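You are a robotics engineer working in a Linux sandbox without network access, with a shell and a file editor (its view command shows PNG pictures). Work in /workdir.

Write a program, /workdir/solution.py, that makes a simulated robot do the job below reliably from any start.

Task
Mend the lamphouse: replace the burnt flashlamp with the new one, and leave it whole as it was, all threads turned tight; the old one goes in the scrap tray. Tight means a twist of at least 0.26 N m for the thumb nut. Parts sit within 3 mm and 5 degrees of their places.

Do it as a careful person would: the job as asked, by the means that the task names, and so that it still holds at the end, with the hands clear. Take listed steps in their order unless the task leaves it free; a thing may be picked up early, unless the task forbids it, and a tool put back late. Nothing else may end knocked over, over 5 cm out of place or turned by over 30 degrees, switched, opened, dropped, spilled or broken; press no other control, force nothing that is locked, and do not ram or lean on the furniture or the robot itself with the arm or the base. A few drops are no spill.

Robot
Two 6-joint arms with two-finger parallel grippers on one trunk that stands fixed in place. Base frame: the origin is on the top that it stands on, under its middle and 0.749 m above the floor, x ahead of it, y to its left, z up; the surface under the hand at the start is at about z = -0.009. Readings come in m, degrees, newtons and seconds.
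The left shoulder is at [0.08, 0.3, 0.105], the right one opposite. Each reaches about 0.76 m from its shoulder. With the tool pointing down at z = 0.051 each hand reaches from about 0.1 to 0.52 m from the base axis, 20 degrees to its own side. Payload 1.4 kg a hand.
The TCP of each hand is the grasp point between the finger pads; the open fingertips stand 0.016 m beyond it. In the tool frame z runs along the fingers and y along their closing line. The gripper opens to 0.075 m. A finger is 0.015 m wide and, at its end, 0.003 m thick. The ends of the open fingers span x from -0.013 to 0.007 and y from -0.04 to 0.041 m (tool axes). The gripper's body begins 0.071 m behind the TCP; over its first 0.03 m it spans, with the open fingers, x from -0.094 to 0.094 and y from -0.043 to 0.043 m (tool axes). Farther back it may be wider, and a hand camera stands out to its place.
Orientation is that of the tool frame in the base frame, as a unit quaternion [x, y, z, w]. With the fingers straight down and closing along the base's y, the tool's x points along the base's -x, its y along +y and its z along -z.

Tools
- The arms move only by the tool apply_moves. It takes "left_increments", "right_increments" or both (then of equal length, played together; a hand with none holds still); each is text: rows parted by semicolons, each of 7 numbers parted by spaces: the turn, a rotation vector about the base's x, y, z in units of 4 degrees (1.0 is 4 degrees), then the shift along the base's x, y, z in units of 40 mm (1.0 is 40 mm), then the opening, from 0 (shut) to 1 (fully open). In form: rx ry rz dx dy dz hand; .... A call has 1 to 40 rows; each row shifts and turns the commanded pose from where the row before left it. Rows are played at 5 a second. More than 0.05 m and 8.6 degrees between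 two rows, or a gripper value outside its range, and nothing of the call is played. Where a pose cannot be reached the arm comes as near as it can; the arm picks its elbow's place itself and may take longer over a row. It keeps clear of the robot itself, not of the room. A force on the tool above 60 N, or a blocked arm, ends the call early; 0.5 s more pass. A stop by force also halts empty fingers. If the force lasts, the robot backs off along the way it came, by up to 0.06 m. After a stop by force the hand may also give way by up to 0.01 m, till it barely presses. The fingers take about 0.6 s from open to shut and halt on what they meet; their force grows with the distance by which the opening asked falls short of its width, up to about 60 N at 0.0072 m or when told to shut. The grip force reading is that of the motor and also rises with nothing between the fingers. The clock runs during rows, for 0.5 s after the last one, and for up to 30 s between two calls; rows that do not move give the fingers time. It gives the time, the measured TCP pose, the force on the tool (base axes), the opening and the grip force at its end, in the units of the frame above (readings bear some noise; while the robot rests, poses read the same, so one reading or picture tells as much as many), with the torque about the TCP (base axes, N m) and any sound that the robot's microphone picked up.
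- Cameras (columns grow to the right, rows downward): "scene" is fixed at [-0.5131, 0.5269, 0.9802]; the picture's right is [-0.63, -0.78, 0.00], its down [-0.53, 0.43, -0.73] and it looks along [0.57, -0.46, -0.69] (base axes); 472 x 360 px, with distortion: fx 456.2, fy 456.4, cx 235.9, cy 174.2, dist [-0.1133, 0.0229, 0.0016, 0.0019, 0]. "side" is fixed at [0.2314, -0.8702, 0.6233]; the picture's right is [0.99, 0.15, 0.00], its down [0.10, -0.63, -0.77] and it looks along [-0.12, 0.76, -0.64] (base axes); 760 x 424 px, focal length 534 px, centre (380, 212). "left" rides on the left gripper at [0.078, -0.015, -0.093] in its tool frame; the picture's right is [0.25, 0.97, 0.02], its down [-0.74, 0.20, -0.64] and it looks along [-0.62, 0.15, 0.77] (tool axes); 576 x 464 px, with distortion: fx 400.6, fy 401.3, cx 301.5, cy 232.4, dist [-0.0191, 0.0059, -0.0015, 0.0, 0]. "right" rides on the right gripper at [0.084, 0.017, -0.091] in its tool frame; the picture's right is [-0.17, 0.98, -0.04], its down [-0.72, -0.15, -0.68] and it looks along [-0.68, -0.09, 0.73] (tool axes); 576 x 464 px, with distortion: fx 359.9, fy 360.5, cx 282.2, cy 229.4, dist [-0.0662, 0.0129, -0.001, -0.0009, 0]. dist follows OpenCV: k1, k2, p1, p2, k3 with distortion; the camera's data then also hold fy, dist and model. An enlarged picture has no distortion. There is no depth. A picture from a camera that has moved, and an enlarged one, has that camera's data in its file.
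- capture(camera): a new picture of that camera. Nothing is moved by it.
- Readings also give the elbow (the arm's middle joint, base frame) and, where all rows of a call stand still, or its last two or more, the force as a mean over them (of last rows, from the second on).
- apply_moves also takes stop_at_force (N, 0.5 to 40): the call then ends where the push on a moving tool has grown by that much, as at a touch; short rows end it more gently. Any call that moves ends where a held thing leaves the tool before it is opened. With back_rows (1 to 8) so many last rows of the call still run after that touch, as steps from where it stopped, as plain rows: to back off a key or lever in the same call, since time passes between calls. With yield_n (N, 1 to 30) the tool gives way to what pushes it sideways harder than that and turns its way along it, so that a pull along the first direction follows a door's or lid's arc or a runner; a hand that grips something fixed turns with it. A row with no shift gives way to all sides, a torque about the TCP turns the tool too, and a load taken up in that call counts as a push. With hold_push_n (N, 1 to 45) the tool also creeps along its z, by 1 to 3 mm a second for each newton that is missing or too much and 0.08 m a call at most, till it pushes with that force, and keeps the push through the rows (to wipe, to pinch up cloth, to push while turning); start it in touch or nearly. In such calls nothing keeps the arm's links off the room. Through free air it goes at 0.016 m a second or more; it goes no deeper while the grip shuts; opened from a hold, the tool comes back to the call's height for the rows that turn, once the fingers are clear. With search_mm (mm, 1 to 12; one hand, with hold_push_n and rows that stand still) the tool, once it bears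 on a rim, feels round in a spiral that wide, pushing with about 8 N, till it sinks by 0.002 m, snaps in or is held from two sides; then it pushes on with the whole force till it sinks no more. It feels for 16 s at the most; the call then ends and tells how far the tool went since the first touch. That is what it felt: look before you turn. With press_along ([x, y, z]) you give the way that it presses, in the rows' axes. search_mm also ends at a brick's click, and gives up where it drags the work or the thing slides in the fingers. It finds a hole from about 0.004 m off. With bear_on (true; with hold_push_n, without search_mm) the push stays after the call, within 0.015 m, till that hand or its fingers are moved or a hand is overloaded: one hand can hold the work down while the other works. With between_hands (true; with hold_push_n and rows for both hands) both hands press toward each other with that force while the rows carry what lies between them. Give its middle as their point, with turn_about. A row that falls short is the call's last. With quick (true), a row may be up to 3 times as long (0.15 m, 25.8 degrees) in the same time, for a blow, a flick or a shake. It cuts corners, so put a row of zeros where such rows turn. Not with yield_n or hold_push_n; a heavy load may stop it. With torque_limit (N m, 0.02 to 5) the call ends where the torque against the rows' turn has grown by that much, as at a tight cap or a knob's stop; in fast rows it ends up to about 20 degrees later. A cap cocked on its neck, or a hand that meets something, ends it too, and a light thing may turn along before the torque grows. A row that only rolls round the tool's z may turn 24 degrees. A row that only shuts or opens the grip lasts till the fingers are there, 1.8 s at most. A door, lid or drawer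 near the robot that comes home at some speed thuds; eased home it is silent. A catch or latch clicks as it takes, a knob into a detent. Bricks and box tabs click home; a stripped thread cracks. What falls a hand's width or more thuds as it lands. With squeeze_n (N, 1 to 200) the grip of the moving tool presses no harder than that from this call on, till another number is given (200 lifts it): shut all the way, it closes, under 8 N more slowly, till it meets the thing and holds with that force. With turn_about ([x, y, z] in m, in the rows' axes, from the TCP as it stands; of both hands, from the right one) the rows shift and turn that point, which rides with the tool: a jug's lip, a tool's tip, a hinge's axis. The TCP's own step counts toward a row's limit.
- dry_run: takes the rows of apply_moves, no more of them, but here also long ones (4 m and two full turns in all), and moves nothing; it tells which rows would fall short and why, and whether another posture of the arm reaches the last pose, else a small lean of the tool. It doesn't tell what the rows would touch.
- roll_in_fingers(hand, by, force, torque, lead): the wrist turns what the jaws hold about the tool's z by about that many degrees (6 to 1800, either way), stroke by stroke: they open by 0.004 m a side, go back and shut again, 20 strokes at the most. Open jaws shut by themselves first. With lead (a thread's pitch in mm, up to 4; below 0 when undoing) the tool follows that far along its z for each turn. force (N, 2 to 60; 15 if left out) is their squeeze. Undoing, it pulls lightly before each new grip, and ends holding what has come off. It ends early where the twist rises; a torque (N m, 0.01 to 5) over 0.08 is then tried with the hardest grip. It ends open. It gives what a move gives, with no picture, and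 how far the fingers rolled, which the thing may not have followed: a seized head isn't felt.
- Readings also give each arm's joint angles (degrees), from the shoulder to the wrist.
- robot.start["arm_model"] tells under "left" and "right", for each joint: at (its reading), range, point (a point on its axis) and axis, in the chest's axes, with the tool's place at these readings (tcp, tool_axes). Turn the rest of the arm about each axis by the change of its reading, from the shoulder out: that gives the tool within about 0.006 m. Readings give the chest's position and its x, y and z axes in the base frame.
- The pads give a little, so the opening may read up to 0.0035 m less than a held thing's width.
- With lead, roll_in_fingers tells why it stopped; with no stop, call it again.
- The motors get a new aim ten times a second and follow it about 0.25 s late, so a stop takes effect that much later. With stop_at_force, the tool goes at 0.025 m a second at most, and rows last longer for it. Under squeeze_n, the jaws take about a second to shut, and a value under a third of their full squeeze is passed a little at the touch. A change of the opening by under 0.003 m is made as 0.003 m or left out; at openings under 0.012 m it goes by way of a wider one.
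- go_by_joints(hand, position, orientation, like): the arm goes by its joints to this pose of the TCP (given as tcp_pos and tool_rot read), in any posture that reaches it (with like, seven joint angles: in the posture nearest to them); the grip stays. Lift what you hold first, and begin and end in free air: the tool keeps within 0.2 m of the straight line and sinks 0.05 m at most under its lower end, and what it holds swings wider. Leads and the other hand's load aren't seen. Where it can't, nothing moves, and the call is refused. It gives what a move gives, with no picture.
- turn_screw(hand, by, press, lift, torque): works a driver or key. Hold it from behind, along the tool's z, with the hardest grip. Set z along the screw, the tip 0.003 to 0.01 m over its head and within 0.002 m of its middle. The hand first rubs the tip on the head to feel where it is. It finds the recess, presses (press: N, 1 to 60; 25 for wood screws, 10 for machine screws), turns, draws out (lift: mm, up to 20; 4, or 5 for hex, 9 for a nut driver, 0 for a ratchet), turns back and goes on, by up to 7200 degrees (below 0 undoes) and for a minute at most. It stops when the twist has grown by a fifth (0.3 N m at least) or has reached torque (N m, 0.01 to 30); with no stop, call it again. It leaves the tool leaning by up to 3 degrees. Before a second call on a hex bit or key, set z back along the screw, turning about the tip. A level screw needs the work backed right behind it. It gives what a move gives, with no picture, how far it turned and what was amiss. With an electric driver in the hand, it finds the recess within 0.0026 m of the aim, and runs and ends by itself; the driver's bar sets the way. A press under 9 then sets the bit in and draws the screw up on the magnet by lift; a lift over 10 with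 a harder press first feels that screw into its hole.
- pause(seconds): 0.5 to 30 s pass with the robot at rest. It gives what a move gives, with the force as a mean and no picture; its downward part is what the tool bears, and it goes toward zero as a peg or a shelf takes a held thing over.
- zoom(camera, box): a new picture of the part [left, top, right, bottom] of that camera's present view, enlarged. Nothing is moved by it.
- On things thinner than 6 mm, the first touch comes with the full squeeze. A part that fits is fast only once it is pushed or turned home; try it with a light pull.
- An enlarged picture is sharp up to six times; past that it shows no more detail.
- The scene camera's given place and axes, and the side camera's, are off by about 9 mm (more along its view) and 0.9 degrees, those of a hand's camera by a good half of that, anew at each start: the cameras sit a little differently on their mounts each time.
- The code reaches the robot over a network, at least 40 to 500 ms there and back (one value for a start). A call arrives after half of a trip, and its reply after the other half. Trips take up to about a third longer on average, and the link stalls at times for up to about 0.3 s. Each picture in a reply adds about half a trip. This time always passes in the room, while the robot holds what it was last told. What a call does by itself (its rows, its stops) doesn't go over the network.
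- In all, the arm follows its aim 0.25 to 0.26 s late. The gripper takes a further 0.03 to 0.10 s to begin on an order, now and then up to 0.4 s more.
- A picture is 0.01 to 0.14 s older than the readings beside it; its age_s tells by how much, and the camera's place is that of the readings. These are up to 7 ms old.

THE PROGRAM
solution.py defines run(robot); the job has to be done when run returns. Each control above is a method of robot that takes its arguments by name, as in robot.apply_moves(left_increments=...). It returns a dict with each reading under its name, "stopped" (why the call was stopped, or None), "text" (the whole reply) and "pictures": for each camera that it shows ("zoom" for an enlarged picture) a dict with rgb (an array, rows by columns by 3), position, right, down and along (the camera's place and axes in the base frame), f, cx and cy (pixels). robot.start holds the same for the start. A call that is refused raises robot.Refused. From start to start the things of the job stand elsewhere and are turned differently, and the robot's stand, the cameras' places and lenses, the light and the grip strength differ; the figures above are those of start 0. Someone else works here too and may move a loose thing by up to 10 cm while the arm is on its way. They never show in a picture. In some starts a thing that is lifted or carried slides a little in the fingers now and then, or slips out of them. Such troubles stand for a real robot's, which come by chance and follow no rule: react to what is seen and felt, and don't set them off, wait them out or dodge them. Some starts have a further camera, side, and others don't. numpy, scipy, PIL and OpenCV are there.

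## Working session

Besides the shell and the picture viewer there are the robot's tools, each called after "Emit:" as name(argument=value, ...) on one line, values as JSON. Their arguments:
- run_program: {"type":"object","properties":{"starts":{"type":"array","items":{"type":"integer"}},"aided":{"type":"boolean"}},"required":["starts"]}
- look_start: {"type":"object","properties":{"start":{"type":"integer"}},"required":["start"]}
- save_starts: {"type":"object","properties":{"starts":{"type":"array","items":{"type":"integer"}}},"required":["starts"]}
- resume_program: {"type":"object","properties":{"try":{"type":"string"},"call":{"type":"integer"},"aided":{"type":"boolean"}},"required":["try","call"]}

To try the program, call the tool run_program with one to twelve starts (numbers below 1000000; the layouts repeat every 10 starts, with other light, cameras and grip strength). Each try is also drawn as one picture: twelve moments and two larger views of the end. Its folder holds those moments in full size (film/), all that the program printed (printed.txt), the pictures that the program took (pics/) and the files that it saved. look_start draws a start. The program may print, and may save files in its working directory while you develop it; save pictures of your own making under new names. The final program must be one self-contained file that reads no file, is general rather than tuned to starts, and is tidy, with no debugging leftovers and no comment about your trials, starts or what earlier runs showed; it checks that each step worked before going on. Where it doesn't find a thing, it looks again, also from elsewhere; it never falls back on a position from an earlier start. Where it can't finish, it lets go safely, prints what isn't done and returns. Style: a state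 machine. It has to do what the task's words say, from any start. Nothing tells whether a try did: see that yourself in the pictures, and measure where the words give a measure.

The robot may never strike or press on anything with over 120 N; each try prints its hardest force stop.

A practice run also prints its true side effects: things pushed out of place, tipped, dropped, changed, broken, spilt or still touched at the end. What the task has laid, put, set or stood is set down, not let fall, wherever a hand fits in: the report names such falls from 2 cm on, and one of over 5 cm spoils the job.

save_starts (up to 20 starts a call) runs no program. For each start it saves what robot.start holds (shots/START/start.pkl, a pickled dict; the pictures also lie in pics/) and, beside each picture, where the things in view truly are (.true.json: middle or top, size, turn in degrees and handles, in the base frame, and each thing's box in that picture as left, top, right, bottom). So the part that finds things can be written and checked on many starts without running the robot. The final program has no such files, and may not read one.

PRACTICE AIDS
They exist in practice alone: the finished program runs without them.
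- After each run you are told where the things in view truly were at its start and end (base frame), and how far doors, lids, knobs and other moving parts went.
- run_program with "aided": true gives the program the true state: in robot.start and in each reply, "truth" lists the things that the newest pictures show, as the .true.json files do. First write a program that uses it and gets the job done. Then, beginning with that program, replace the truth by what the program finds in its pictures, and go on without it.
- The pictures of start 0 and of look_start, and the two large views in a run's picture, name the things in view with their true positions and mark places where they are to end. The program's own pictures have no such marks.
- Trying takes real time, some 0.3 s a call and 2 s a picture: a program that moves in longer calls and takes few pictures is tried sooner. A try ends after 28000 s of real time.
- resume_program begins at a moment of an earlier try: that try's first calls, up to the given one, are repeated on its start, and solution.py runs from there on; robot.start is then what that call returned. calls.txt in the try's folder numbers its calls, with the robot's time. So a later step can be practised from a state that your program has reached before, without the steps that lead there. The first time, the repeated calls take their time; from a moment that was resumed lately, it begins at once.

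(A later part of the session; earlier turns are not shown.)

```bash
cd /workdir && cat src/40_belief.py src/50_arm.py
```

```text
# ----------------------------------------------------------------------------- what the robot believes

class Belief:
    """One Kalman filter over the errors of arms and cameras, the parts' scale and the things' poses."""

    def __init__(self):
        self.x, self.P = np.zeros(0), np.zeros((0, 0))
        self.random = np.random.default_rng(0)
        self.scale_slot = self.add([0.06])
        self.table_slot = self.add([0.008])

    def add(self, sigma):
        slot = slice(len(self.x), len(self.x) + len(sigma))
        self.x, self.P = np.pad(self.x, (0, len(sigma))), np.pad(self.P, (0, len(sigma)))
        self.loosen(slot, sigma)
        return slot

    def loosen(self, slot, sigma, keep=1.0):
        """Keeps that share of what is known of a slot, and adds doubt."""
        self.x[slot] *= keep
        self.P[slot] *= keep
        self.P[:, slot] *= keep
        self.P[slot, slot] += np.diag(np.square(sigma))

    def scale(self, x=None):
        return 1 + (self.x if x is None else x)[self.scale_slot][0]

    def pose(self, x=None):
        """The frame of the table's top."""
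        return pose(EZ * ((self.x if x is None else x)[self.table_slot][0] - 0.007))

    def match(self, picture, camera, things, screens):
        """Fits the things' edges to a picture. Nothing is believed until the Match is accepted."""
        def seen(x, which):
            back = inv(camera.pose(x))
            return np.array([back @ thing.placed(x) for thing in which])

        def outlines(x):
            placed = list(zip([thing.solid for thing in things + screens], seen(x, things + screens)))
            return [Outline(picture, solid, T, placed) for solid, T in placed[:len(things)]]

        root = np.linalg.cholesky(self.P + 1e-14 * np.eye(len(self.x)))
        z, reach, changes = np.zeros(len(self.x)), None, None
        for _ in range(7):
            x = self.x + root @ z
            lines = outlines(x)
            shown = [k for k, line in enumerate(lines) if line.count]
            if sum(line.count for line in lines) < 12:
                return Match(self, things, lines)
            if changes is None or reach > 8:
                changes = (np.stack([seen(x + 1e-3 * way, things) for way in root.T], -1)
                           - seen(x, things)[..., None])[:, :3] / 1e-3
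            slopes = np.vstack([lines[k].slopes(changes[k]) for k in shown])
            blur = np.mean([lines[k].blur for k in shown])
            if reach is None:
                reach = np.clip(2.5 * np.percentile(np.linalg.norm(slopes, axis=1), 75), 6 * blur, 80)
            for k in shown:
                lines[k].search(max(reach, 3 * blur))
            place, strength, weight = [np.concatenate([getattr(lines[k], name) for k in shown])
                                       for name in ("place", "strength", "weight")]
            ways = np.linalg.eigh(slopes.T @ slopes)[1][:, -6 * len(shown):]
            slopes = slopes @ ways
            starts = self.random.normal(size=(int(2 * reach) if reach > 4 * blur else 0, ways.shape[1]))
            starts *= np.minimum(1.2, 0.4 * reach / np.sqrt(np.square(starts @ slopes.T).mean(1)))[:, None]
            step, _, trust = align(slopes, place, strength, weight, -z @ ways,
                                   np.vstack([np.zeros(ways.shape[1]), starts]),
                                   np.geomspace(max(reach / 4, blur), max(reach / 25, blur), 14))
            z = z + ways @ step
            if reach < 3 * blur:
                break
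            reach /= 2.2
        x = self.x + root @ z
        known = ways @ ((slopes.T * (0.5 * trust / blur ** 2)) @ slopes) @ ways.T
        return Match(self, things, outlines(x), x, root @ np.linalg.solve(np.eye(len(z)) + known, root.T),
                     np.linalg.norm(z))


class Match:
    """A fit to one picture: the belief it leads to, and the share of expected edges that were found."""

    def __init__(self, belief, things, lines, x=None, P=None, surprise=0.0):
        self.belief, self.lines, self.x, self.P, self.surprise = belief, lines, x, P, surprise
        self.expected, self.found = dict.fromkeys(things, 0.0), dict.fromkeys(things, 0.0)
        for thing, line in zip(things, lines):
            if line.count and x is not None:
                line.search(3 * line.blur)
                self.expected[thing] = line.weight.sum()
                self.found[thing] = line.weight @ ramp(line.support(np.zeros(line.count), line.blur), 0.1, 0.3)

    def share(self, *things):
        things = things or self.found
        return sum(self.found[thing] for thing in things) / (sum(self.expected[thing] for thing in things) + 1e-9)

    def accept(self, least=0.55):
        good = self.share() >= least and self.surprise < 7
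        if good:
            self.belief.x, self.belief.P = self.x, (self.P + self.P.T) / 2
        return good


class Thing:
    """A solid whose pose is known against a parent: the table, another thing or a hand."""

    def __init__(self, belief, name, solid, scaled=True):
        self.belief, self.name, self.solid, self.scaled = belief, name, solid, scaled
        self.parent, self.base = None, np.eye(4)
        self.slot = belief.add(spread(1, 1))

    def put(self, parent, base, sigma):
        """Against another thing, base is given at scale 1."""
        self.parent, self.base = parent, base
        self.belief.loosen(self.slot, sigma, keep=0)

    def pose(self, x=None):
        x = self.belief.x if x is None else x
        base = self.base.copy()
        if isinstance(self.parent, Thing) and self.parent.scaled:
            base[:3, 3] *= self.belief.scale(x)
        return self.parent.pose(x) @ base @ nudge(x[self.slot])

    def placed(self, x=None):
        """The map from the solid's own measures into the room."""
        scale = self.belief.scale(x) if self.scaled else 1.0
        return self.pose(x) * (scale, scale, scale, 1)

    def doubt(self, shift, turn):
        self.belief.loosen(self.slot, spread(shift, turn))


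class Camera:
    """A camera on an arm or in the room, whose given place is a little off."""

    def __init__(self, robot, belief, name, arm=None):
        self.robot, self.belief, self.name, self.arm = robot, belief, name, arm
        self.lens = self.capture()
        self.mount = inv(arm.read_pose(arm.q)) @ self.lens.given if arm else self.lens.given
        self.slot = belief.add(spread((4, 4, 6), 0.3) if arm else spread((7, 7, 12), 0.7))

    def pose(self, x=None):
        x = self.belief.x if x is None else x
        return (self.arm.pose(x) @ inv(Arm.TO_FINGERS) if self.arm else np.eye(4)) @ self.mount @ nudge(x[self.slot])

    def capture(self):
        return Picture(self.robot.capture(camera=self.name)["pictures"][self.name])

    def look(self, points=None, most=6.0):
        """A new picture, enlarged around these points of the room if there are any."""
        if points is None:
            picture = self.capture()
        else:
            size = self.lens.size
            pixels = np.clip(self.lens.project(apply(inv(self.pose()), points)), 0, size)
            half = size / 2 * np.clip(((np.ptp(pixels, axis=0) + 24) / size).max(), 1 / most, 0.9)
            middle = np.clip((pixels.min(0) + pixels.max(0)) / 2, half, size - half)
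            box = [int(v) for v in (*(middle - half), *(middle + half))]
            picture = Picture(self.robot.zoom(camera=self.name, box=box)["pictures"]["zoom"])
        if self.arm:
            self.arm.note(picture.given @ inv(self.mount))
        return picture


# ----------------------------------------------------------------------------- the arms

OPEN = 0.075


class Trouble(Exception):
    """A step did not work out."""


def downward(p, yaw, lean=0.0):
    """A tool pose that points down, its camera toward yaw; lean tips the hand toward the camera."""
    return pose(p, rot(EZ * yaw) @ rot(EY * lean) @ rot(EX * np.pi))


def between(A, B, shift=0.02, turn=7 * DEG):
    """Poses along the straight way from A to B, without A."""
    d = offset(A, B)
    count = int(max(1, np.ceil(np.linalg.norm(d[:3]) / shift), np.ceil(np.linalg.norm(d[3:]) / turn)))
    return [A @ nudge(d * (k + 1) / count) for k in range(count)]


class Arm:
    """One arm. A read pose is what its motors tell; pose() is where the fingers are believed to be."""

    TO_FINGERS = pose((0, 0.0005, -0.0034))
    SLACK = np.array([0.18, 0, 0, 0.05, 0.08, 0.05]) * DEG
    PLAY = np.array([0.12, 0.06, 0.06, 0.12, 0.12, 0.12]) * DEG

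    def __init__(self, robot, belief, side):
        self.robot, self.belief, self.side, self.name = robot, belief, side, side + " hand"
        model = robot.start["arm_model"][side]
        self.joints = [k for k, axis in enumerate(model["axis"]) if np.any(axis)]
        chest = np.array(robot.start["chest position"]).round(3)
        self.axes = unit(np.array(model["axis"])[self.joints])
        self.points = np.array(model["point"])[self.joints] + chest
        self.rest = np.array(model["at"])[self.joints] * DEG
        self.limits = np.array(model["range"])[self.joints] * DEG
        self.tool = pose(model["tcp"] + chest, Rotation.from_matrix(np.array(model["tool_axes"]).T).as_matrix())
        self.base = self.points[0] * (1, 1, 0)
        self.zero_slot = belief.add(np.array([1.5, 1, 1, 2, 2, 2]) * DEG)
        self.gain_slot = belief.add([0.005, 0.015, 0.015, 0.015, 0.008, 0.003])
        self.slack_slot = belief.add(np.array([0.06, 0.03, 0.03, 0.07, 0.07, 0.07]) * DEG)
        self.base_slot = belief.add(spread((1, 1, 3), 0.15))
        self.tool_slot = belief.add(spread(1, 0.15))
        self.play_slot = belief.add(self.PLAY)
        self.wobble_slot = belief.add(spread(0.25, 0.06))
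        self.q, self.heading, self.held = self.rest.copy(), np.zeros(6), None
        self.take(robot.start)
        self.command, self.asked, self.adrift = self.read_pose(self.q), self.gap, False
        self.camera = Camera(robot, belief, side, self)

    def links(self, q):
        """How each link has moved from its place in the arm's model."""
        T, moved = np.eye(4), []
        for axis, point, angle in zip(self.axes, self.points, q - self.rest):
            R = rot(axis * angle)
            T = T @ pose(point - R @ point, R)
            moved.append(T)
        return np.array(moved)

    def read_pose(self, q):
        return self.links(q)[-1] @ self.tool

    def pose(self, x=None, q=None):
        x, q = self.belief.x if x is None else x, self.q if q is None else q
        true = (q + x[self.zero_slot] + x[self.gain_slot] * (q - self.rest) + x[self.play_slot]
                - (self.SLACK + x[self.slack_slot]) * self.heading)
        return (pose(self.base) @ nudge(x[self.base_slot]) @ pose(-self.base) @ self.read_pose(true)
                @ self.TO_FINGERS @ nudge(x[self.tool_slot] + x[self.wobble_slot]))

    placed = pose

    def solve(self, target, q=None, read=False):
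        """The joint readings that bring the fingers to a pose, or None."""
        if q is None:
            way = target[:3, 3] - self.base
            bearing, sense = np.arctan2(way[1], way[0]), self.axes[0, 2]
            q = np.array([sense * bearing, 0.2, 1.7, 1.2, np.pi / 2, -sense * wrap(yaw_of(target) - bearing - np.pi)])
        for _ in range(20):
            links = self.links(q)
            T = links[-1] @ self.tool if read else self.pose(q=q)
            miss = np.concatenate([target[:3, 3] - T[:3, 3], rotvec(target[:3, :3] @ T[:3, :3].T)])
            if np.abs(miss).max() < 2e-5:
                return q
            axes = np.einsum("kij,kj->ki", links[:, :3, :3], self.axes)
            points = np.einsum("kij,kj->ki", links[:, :3, :3], self.points) + links[:, :3, 3]
            step = np.linalg.lstsq(np.hstack([np.cross(axes, T[:3, 3] - points), axes]).T, miss, rcond=1e-4)[0]
            q = q + step / max(1, np.abs(step).max() / 0.5)
        return None

    def leeway(self, q):
        """The angle that is left to the nearest joint limit."""
        return -np.inf if q is None else min((q - self.limits[:, 0]).min(), (self.limits[:, 1] - q).min())

    def note(self, read):
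        self.passes(self.solve(read, self.q, read=True))

    def passes(self, q):
        self.heading = np.clip(self.heading + (q - self.q) / (0.2 * DEG), -1, 1)
        self.q = q

    def take(self, reply, lead_in=None):
        """Takes in the readings of a reply; lead_in is the way that the joints last went."""
        def reading(name):
            return reply[f"{self.side}_{name}"]

        rough = np.array(reading("joint angles"))[self.joints] * DEG
        q = self.solve(pose(reading("tcp_pos"), Rotation.from_quat(reading("tool_rot")).as_matrix()), rough, read=True)
        q = rough if q is None else q
        keep = 0.9 * np.exp(-np.abs(q - self.q).max() / (25 * DEG))
        self.belief.loosen(self.play_slot, self.PLAY * np.sqrt(1 - keep ** 2), keep)
        self.belief.loosen(self.wobble_slot, spread(0.25, 0.06) * np.sqrt(1 - keep ** 2), keep)
        self.belief.loosen(self.zero_slot, np.full(6, 0.005 * DEG))
        if lead_in is not None:
            self.q = q - lead_in
        self.passes(q)
        self.gap, self.grip_force = reading("finger_gap"), reading("grasp_force")
        self.force = np.array(reply.get(f"{self.side}_mean force", reading("force")))
        self.torque = np.array(reading("ft_torque"))
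        self.solid = finger_shape(self.gap)

    def rows(self, steps):
        """The text for steps of (read pose, opening), from the commanded pose on."""
        rows, last = [], self.command
        for T, gap in steps:
            turn, shift = rotvec(T[:3, :3] @ last[:3, :3].T) / (4 * DEG), (T[:3, 3] - last[:3, 3]) / 0.04
            rows.append(" ".join(f"{v:.5f}" for v in (*turn, *shift, np.clip(gap / OPEN, 0, 1))))
            last = T
        return {f"{self.side}_increments": "; ".join(rows)}

    def play(self, steps, **options):
        """Plays steps of (read pose, opening). Tells why the robot stopped, or None."""
        for first in range(0, len(steps), 40):
            some = steps[first:first + 40]
            reply = self.robot.apply_moves(**self.rows(some), **options)
            self.take(reply)
            self.command, self.asked = some[-1]
            if reply["stopped"] or any("out of reach" in key for key in reply):
                self.command, self.adrift = self.read_pose(self.q), True
                return reply["stopped"] or "out of reach"
        return None

    def refuses(self, path):
        """Whether the robot would fall short anywhere along a path of joint angles."""
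        some = path[::-1][::len(path) // 40 + 1][::-1]
        reply = self.robot.dry_run(**self.rows([(self.read_pose(q), self.asked) for q in some]))
        return any("fall short" in key for key in reply)

    def reaim(self):
        """In free air: makes the commanded pose known again after a stopped call."""
        angles = np.zeros(7)
        angles[self.joints] = self.q / DEG
        here = self.read_pose(self.q)
        try:
            self.take(self.robot.go_by_joints(hand=self.side, position=here[:3, 3].tolist(), like=angles.tolist(),
                                              orientation=Rotation.from_matrix(here[:3, :3]).as_quat().tolist()))
            self.adrift = False
        except self.robot.Refused:
            pass
        self.command = here

    def trace(self, poses, q=None):
        """Joint angles along poses of the fingers, or None where the arm can't follow."""
        path, q = [], self.q if q is None else q
        for T in poses:
            q = self.solve(T, q)
            if self.leeway(q) < 0.8 * DEG:
                return None
            path.append(q)
        return path

    def follow(self, path, rest=1, **options):
        return self.play([(self.read_pose(q), self.asked) for q in list(path) + rest * [path[-1]]], **options)

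    def move(self, target, pace=0.015, **options):
        """Goes straight to a pose, by pace metres a row."""
        path = self.trace(between(self.pose(), target, pace))
        if path is None:
            raise Trouble(f"the {self.name} can't reach")
        return self.follow(path, **options)

    def settle(self, target, within=0.5 * MM, tries=5):
        """In free air: creeps on against the joints' friction till the fingers are at the target."""
        for _ in range(tries):
            miss = offset(self.pose(), target)
            q = self.solve(target, self.q)
            if q is None or max(np.linalg.norm(miss[:3]), 0.06 * np.linalg.norm(miss[3:])) < within:
                return
            aim = self.solve(self.command, self.q, read=True) + 0.8 * (q - self.q)
            aim = np.clip(q + np.clip(aim - q, -1.5 * DEG, 1.5 * DEG), *(self.limits + (0.6 * DEG, -0.6 * DEG)).T)
            self.follow([aim])

    def grip(self, gap, **options):
        self.play([(self.command, gap)] * 2, **options)
```

```bash
cd /workdir && cat dev/hooks.py dev/e4.py dev/build.py dev/off.py dev/dims.py dev/viz.py dev/mont.py
```

```text
# ---- dev hooks
import pickle as _pk, time as _tm, os as _os, zlib as _zl, base64 as _b64
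np.set_printoptions(precision=2,suppress=True,linewidth=200)
LOG=[]; DBG=open('dbg.txt','w'); NCALL=[0]; T0=_tm.time()
def dbg(*a):
    print(f'[{NCALL[0]}]',*a,file=DBG,flush=True)
class Rec:
    def __init__(s,robot):
        s.r=robot; s.start=robot.start; s.Refused=robot.Refused; s.last=dict(robot.start); LOG.append(('start',{},dict(robot.start)))
    def __getattr__(s,name):
        if name.startswith('__'): raise AttributeError(name)
        def f(**kw):
            try: r=getattr(s.r,name)(**kw)
            except s.Refused as e:
                NCALL[0]+=1; dbg('REFUSED',name,e); LOG.append((name,kw,{'refused':str(e)})); raise
            NCALL[0]+=1; LOG.append((name,kw,r)); s.last.update(r)
            odd={k:v for k,v in r.items() if not k.startswith(('left_','right_','chest','truth','text','pictures','time_s','taken')) and v and 'joints allow' not in k}
            if odd: dbg(name,str(odd)[:230])
            return r
        return f
def dump(): _pk.dump(LOG,open('log.pkl','wb')); dbg('real s',int(_tm.time()-T0))
def truth(robot,name): return [t for t in robot.last.get('truth',[]) if t['name']==name]
_match=Belief.match
def _m(self,picture,camera,things,screens):
    m=_match(self,picture,camera,things,screens)
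    im=np.clip(picture.rgb,0,255).astype(np.uint8).copy()
    for o in m.lines:
        if not o.count or m.x is None: continue
        for p,v in zip(o.pixels,o.support(np.zeros(o.count),o.blur)):
            cv2.circle(im,tuple(int(round(x*8)) for x in p),6,(0,255,0) if v>0.2 else (255,0,255),-1,cv2.LINE_AA,3)
    tag=' '.join(f'{t.name}={m.share(t):.2f}/{m.expected[t]:.0f}' for t in things)
    d=np.zeros(6) if m.x is None else offset(inv(things[0].pose())@camera.pose()@pose((0,0,.13)),inv(things[0].pose(m.x))@camera.pose(m.x)@pose((0,0,.13)))/spread(1,1)
    dbg(f'  fit {camera.name} {m.share():.2f} z={m.surprise:.1f} d={np.linalg.norm(d[:3]):.1f}mm/{np.linalg.norm(d[3:]):.1f} |',tag)
    cv2.putText(im,f'{NCALL[0]} {tag}',(3,12),0,0.4,(255,255,0),1)
    k=0
    while _os.path.exists(f'o{NCALL[0]:04d}_{k}.jpg'): k+=1
    cv2.imwrite(f'o{NCALL[0]:04d}_{k}.jpg',im[:,:,::-1])
    return m
Belief.match=_m
def show(a,tag): dbg(tag,a.robot.last['time_s'],'lag',offset(a.read_pose(a.q),a.command)/spread(1,1),'F',a.force,'M',a.torque,'gap %.1f'%(a.gap*1000),a.grip_force,'q',(a.q/DEG).round(0))
class _P(_pk.Pickler):
    def persistent_id(s,o):
        if isinstance(o,Rec): return 'robot'
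        if isinstance(o,type) and globals().get(o.__name__) is o and o.__module__==Belief.__module__: return o.__name__
def save_state(obj): _P(open(f'state{NCALL[0]}.pkl','wb')).dump(obj); dbg('SAVED')
def load_state(robot,blob):
    import io
    class U(_pk.Unpickler):
        def persistent_load(s,k): return robot if k=='robot' else globals()[k]
    return U(io.BytesIO(_zl.decompress(_b64.b64decode(blob)))).load()
def run(robot):
    robot=Rec(robot)
    try: exp(robot)
    finally: dump()
def exp(robot):
    B=Belief(); b=truth(robot,'lamphouse body')[0]
    a=Arm(robot,B,'left')
    body,hood,plate=Thing(B,'body',body_shape()),Thing(B,'hood',hood_shape()),Thing(B,'plate',plate_shape())
    nuts=[Thing(B,'nut%d'%k,nut_shape()) for k in (0,1)]
    body.put(B,flat([*b['centre'][:2],0],b['yaw']*DEG),spread((5,5,.1),(.05,.05,2)))
    hood.put(body,pose(EZ*HOOD_Z),spread((.5,.5,.1),(.1,.1,.3))); plate.put(body,pose(EZ*PLATE_Z),spread((.3,.3,.1),(.1,.1,.2)))
    for n,s in zip(nuts,(-1,1)): n.put(body,pose((s*STUD_X,0,NUT_Z+.0007)),spread((.1,.1,.8),.2))
    house=[body,hood,plate]+nuts
    def look(things=None):
        things=things or house
        return B.match(a.camera.look(),a.camera,list(things),[a]+[t for t in house if t not in things]).accept()
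    def tr(): robot.capture(camera='side'); dbg('TRUE',[(t['centre'],t['yaw'],t['tilt']) for t in truth(robot,'thumb nut')+truth(robot,'lamphouse body')])
    a.move(downward((.24,.33,.14),np.pi))
    for g in (OPEN,0):
        a.grip(g); B.match(a.camera.look(),a.camera,[a],[]).accept()
    a.grip(OPEN)
    for d,dy in ((.08,0),(.0,60),(.04,-30)):
        a.move(downward(apply(body.pose(),(-d,0,.15)),yaw_of(body.pose())+np.pi+dy*DEG),.025); look()
    dbg('scale',B.scale(),b['size'][0]/.23,'table',B.pose()[2,3],body.pose()[:3,3]*1000)
    s=B.scale()
    for n,spot in zip(nuts,((.26,.36),(.26,.43))):
        p=n.pose()[:3,3]+EZ*(TIP+.003); w=.0273*s
        way=a.base-p; mid=np.arctan2(way[1],way[0]); half=105*DEG
        a.asked=w+.016
        a.move(downward(p+EZ*.04,mid),.025); look()
        T=downward(p+EZ*.025,mid-half); a.move(T); a.settle(T); look()
        p=n.pose()[:3,3]+EZ*(TIP+.003); T=downward(p,mid-half); a.move(T,.008); look(); show(a,'at'); dbg('nut in hand',offset(a.pose(),n.pose()@pose(R=rot(EX*np.pi)))[:3]*1000)
        N=10; turned=0
        for k in range(24):
            rise=2*half/(2*np.pi)*PITCH*s
            fw=a.trace([downward(p+EZ*rise*i/N,mid-half+2*half*i/N) for i in range(N+1)]); g=0 if k==0 else w-.005
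            a.play([(a.read_pose(fw[0]),a.asked)]+[(a.read_pose(q),g) for q in fw+[fw[-1]]],quick=True); turned+=2*half/DEG; p=p+EZ*rise
            show(a,'stroke %d turned %d'%(k,turned))
            if k%4==0: tr()
            if turned>5*360:
                z0=a.pose()[2,3]; a.move(downward(p+EZ*.007,mid+half),.004,rest=3); show(a,'pull rise %.1f'%((a.pose()[2,3]-z0)*1000))
                n.doubt((.1,.1,3),.3); B.loosen(a.wobble_slot,spread(1,.3)); look(); h=B.x[n.slot][2]; dbg('nut',B.x[n.slot]/spread(1,1),'in hand',(inv(a.pose())@n.pose())[:3,3]*1000)
                if h+.0007>turned/360*PITCH*s+.0035: break
                a.move(downward(p,mid+half))
            bk=a.trace([downward(p,mid+half-2*half*i/N) for i in range(N+1)])
            a.play([(a.command,w+.014)]+[(a.read_pose(q),w+.014) for q in bk],quick=True)
        tr(); a.move(downward(p+EZ*.03,mid+half),.005,stop_at_force=8); a.camera.look(); tr()
        house.remove(n)
        a.move(downward(p+EZ*.045,mid)); a.move(downward((.23,.25,.13),160*DEG)); a.move(downward((*spot,.13),200*DEG))
        T=downward((*spot,B.pose()[2,3]+TIP+.003),200*DEG); a.move(pose(EZ*.01)@T); a.move(pose(-EZ*.003)@T,.003,rest=3); show(a,'down'); dbg('above',(a.pose()[2,3]-T[2,3])*1000)
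        a.grip(.05); a.move(downward((*spot,.13),200*DEG)); a.camera.look(); a.move(downward((.23,.25,.13),160*DEG))
        save_state((B,a,body,hood,plate,nuts))
import sys,glob,zlib,base64,re
s=''.join(open(f).read() for f in sorted(glob.glob('/workdir/src/*.py')))
for f in sys.argv[1:]:
    if f.endswith('.pkl'): s+='\nBLOB=%r\nNCALL[0]=%s\n'%(base64.b64encode(zlib.compress(open(f,'rb').read())),re.search(r'state(\d+)',f).group(1))
    else: s+='\n'+open(f).read()
open('/workdir/solution.py','w').write(s.rstrip()+'\n'); compile(s,'solution.py','exec')
import sys,glob,pickle,time
sys.path.insert(0,'/workdir/dev')
for f in sorted(glob.glob('/workdir/src/[1-9]*.py')): exec(compile(open(f).read(),f,'exec'))
from viz import *
np.set_printoptions(precision=2,suppress=True,linewidth=200)
def simple_fit(pic,solids,Ts,sig,reaches=(25,10,4,3),occl=(),nst=24):
    """solids rigidly together at pose Ts (camera frame)"""
    T=Ts.copy(); z=np.zeros(6); rng=np.random.default_rng(0)
    for reach in reaches:
        placed=[(s,T) for s in solids]+list(occl)
        outs=[Outline(pic,s,T,placed,reach) for s in solids]; outs=[o for o in outs if o.count]
        J=np.vstack([np.stack([o.shifts(Ts@nudge((z+np.eye(6)[i]*1e-3)*sig))/1e-3 for i in range(6)],1) for o in outs])
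        cat=lambda n: np.concatenate([getattr(o,n) for o in outs])
        st=np.zeros((1,6))
        if reach>5:
            d=rng.normal(size=(nst,6)); d*=np.minimum(1,reach/2.5/np.sqrt(((d@J.T)**2).mean(1)))[:,None]; st=np.vstack([st,d])
        step,tg,tr=align(J,cat('place'),cat('strength'),cat('weight'),-z,st,np.geomspace(max(reach/4,1),0.8,14))
        z=z+step; T=Ts@nudge(z*sig)
    placed=[(s,T) for s in solids]+list(occl)
    return T,[Outline(pic,s,T,placed,3) for s in solids]
from off import *
from scipy.spatial import cKDTree
def dim_slopes(o,T,base,pert):
    eye=inv(T)[:3,3]; r0=base.edges_from(eye); r1=pert.edges_from(eye)
    i0=np.unique(r0[:,15]); i1=np.unique(r1[:,15])
    if len(i0)!=len(i1): return np.zeros(o.count)
    k0=np.searchsorted(i0,o.edge); k1=np.searchsorted(i1,r1[:,15])
    _,j=cKDTree(np.column_stack([r1[:,:3],k1])).query(np.column_stack([o.local,k0]))
    d=r1[j,:3]-o.local; d-=r1[j,3:6]*(d*r1[j,3:6]).sum(1)[:,None]
    return ((o.picture.project(apply(T,o.local+d))-o.pixels)*o.normal).sum(1)
def bundle(views,make,par,psig,reaches=(8,5,4,3,3),h=0.3):
    """views: dict(pic,T,key,sig,[grp],[occl]); make(par,key)->Solid; views with the same grp share a pose step"""
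    names=list(par); p0=np.array([par[n] for n in names],float); p=p0.copy()
    ps=np.array([psig.get(n,psig['*']) for n in names])
    grps=[]
    for i,v in enumerate(views):
        v.setdefault('grp',i); v.setdefault('T0',v['T'].copy())
        if v['grp'] not in grps: grps.append(v['grp'])
    D=len(p)+6*len(grps)
    for reach in reaches:
        cache={}
        for v in views:
            if v['key'] not in cache:
                cache[v['key']]=[make(dict(zip(names,p+d)),v['key']) for d in np.vstack([np.zeros(len(p)),np.eye(len(p))*h])]
        Js=[];outs=[];z=np.zeros(D); z[:len(p)]=(p-p0)/ps
        for v in views:
            ss=cache[v['key']]; T=v['T']
            o=Outline(v['pic'],ss[0],T,[(ss[0],T)]+v.get('occl',[]),reach); v['o']=o
            if not o.count: continue
            J=np.zeros((o.count,D)); g=len(p)+6*grps.index(v['grp'])
            for k in range(len(p)): J[:,k]=dim_slopes(o,T,ss[0],ss[k+1])/h*ps[k]
            for k in range(6): J[:,g+k]=o.shifts(T@nudge(np.eye(6)[k]*1e-3*v['sig']))/1e-3
            z[g:g+6]=offset(v['T0'],T)/v['sig']
            Js.append(J);outs.append(o)
        cat=lambda n: np.concatenate([getattr(o,n) for o in outs]); J=np.vstack(Js)
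        step,tg,tr=align(J,cat('place'),cat('strength'),cat('weight')*.3,-z,np.zeros((1,D)),np.geomspace(max(reach/2,1),0.9,8))
        p=p+step[:len(p)]*ps
        for v in views:
            g=len(p)+6*grps.index(v['grp']); v['T']=v['T']@nudge(step[g:g+6]*v['sig'])
    C=np.linalg.inv((J.T*tr)@J+np.eye(D))
    print('rms',np.sqrt((tr*(tg-J@step)**2).sum()/tr.sum()))
    print(', '.join(f'{n}={x:.2f}~{s:.2f}' for n,x,s in zip(names,p,np.sqrt(np.diag(C))[:len(p)]*ps)))
    return dict(zip(names,p))
def rough_fingers(gap):
    f=Solid(); g=gap*500
    for s in(-1,1):
        f.hull([(x,s*(g+y),z) for x,y,z in[(13,-5,22),(13,9,22),(-14,-5,22),(-14,9,22),(20,-5,-60),(20,42,-60),(-100,-5,-60),(-100,42,-60)]],HAND)
    f.hull([(x,y,z) for x in(-100,15) for y in(-80,80) for z in(-62,-80)],HAND)
    return f
def logviews(run):
    L=pickle.load(open(f'/workdir/runs/{run}/log.pkl','rb')); last={}
    for n,k,r in L:
        last.update(r)
        if n in('capture','zoom'):
            yield n,k['camera'],Picture(list(r['pictures'].values())[0]),dict(last)
import cv2,numpy as np
def draw(pic,outs,k=2,crop=None,label=''):
    im=cv2.resize(np.clip(pic.rgb,0,255).astype(np.uint8),None,fx=k,fy=k,interpolation=cv2.INTER_CUBIC)
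    for o in outs:
        if not o.count: continue
        s=o.support(np.zeros(o.count))
        for p,v in zip(o.pixels,s):
            c=(0,255,0) if v>0.2 else (255,0,255)
            cv2.circle(im,tuple(int(round(x*8)) for x in (p+0.5)*k-0.5),8,c,-1,cv2.LINE_AA,3)
    cv2.putText(im,label,(3,14),0,0.5,(255,255,0),1)
    return im
def sheet(ims,n,f):
    h=max(i.shape[0] for i in ims);w=max(i.shape[1] for i in ims)
    S=np.zeros((h*((len(ims)+n-1)//n),w*n,3),np.uint8)
    for k,i in enumerate(ims): S[k//n*h:k//n*h+i.shape[0],k%n*w:k%n*w+i.shape[1]]=i
    cv2.imwrite(f,S[:,:,::-1])
import sys
from PIL import Image, ImageDraw
out=sys.argv[1]; n=int(sys.argv[2]); fs=sys.argv[3:]
ims=[Image.open(f).convert('RGB') for f in fs]
w=max(i.width for i in ims);h=max(i.height for i in ims)
im=Image.new('RGB',(w*n,h*((len(ims)+n-1)//n)))
for k,i in enumerate(ims):
    ImageDraw.Draw(i).text((3,3),'/'.join(fs[k].split('/')[-3:]),fill=(255,255,0))
    im.paste(i,((k%n)*w,(k//n)*h))
im.save(out)
```

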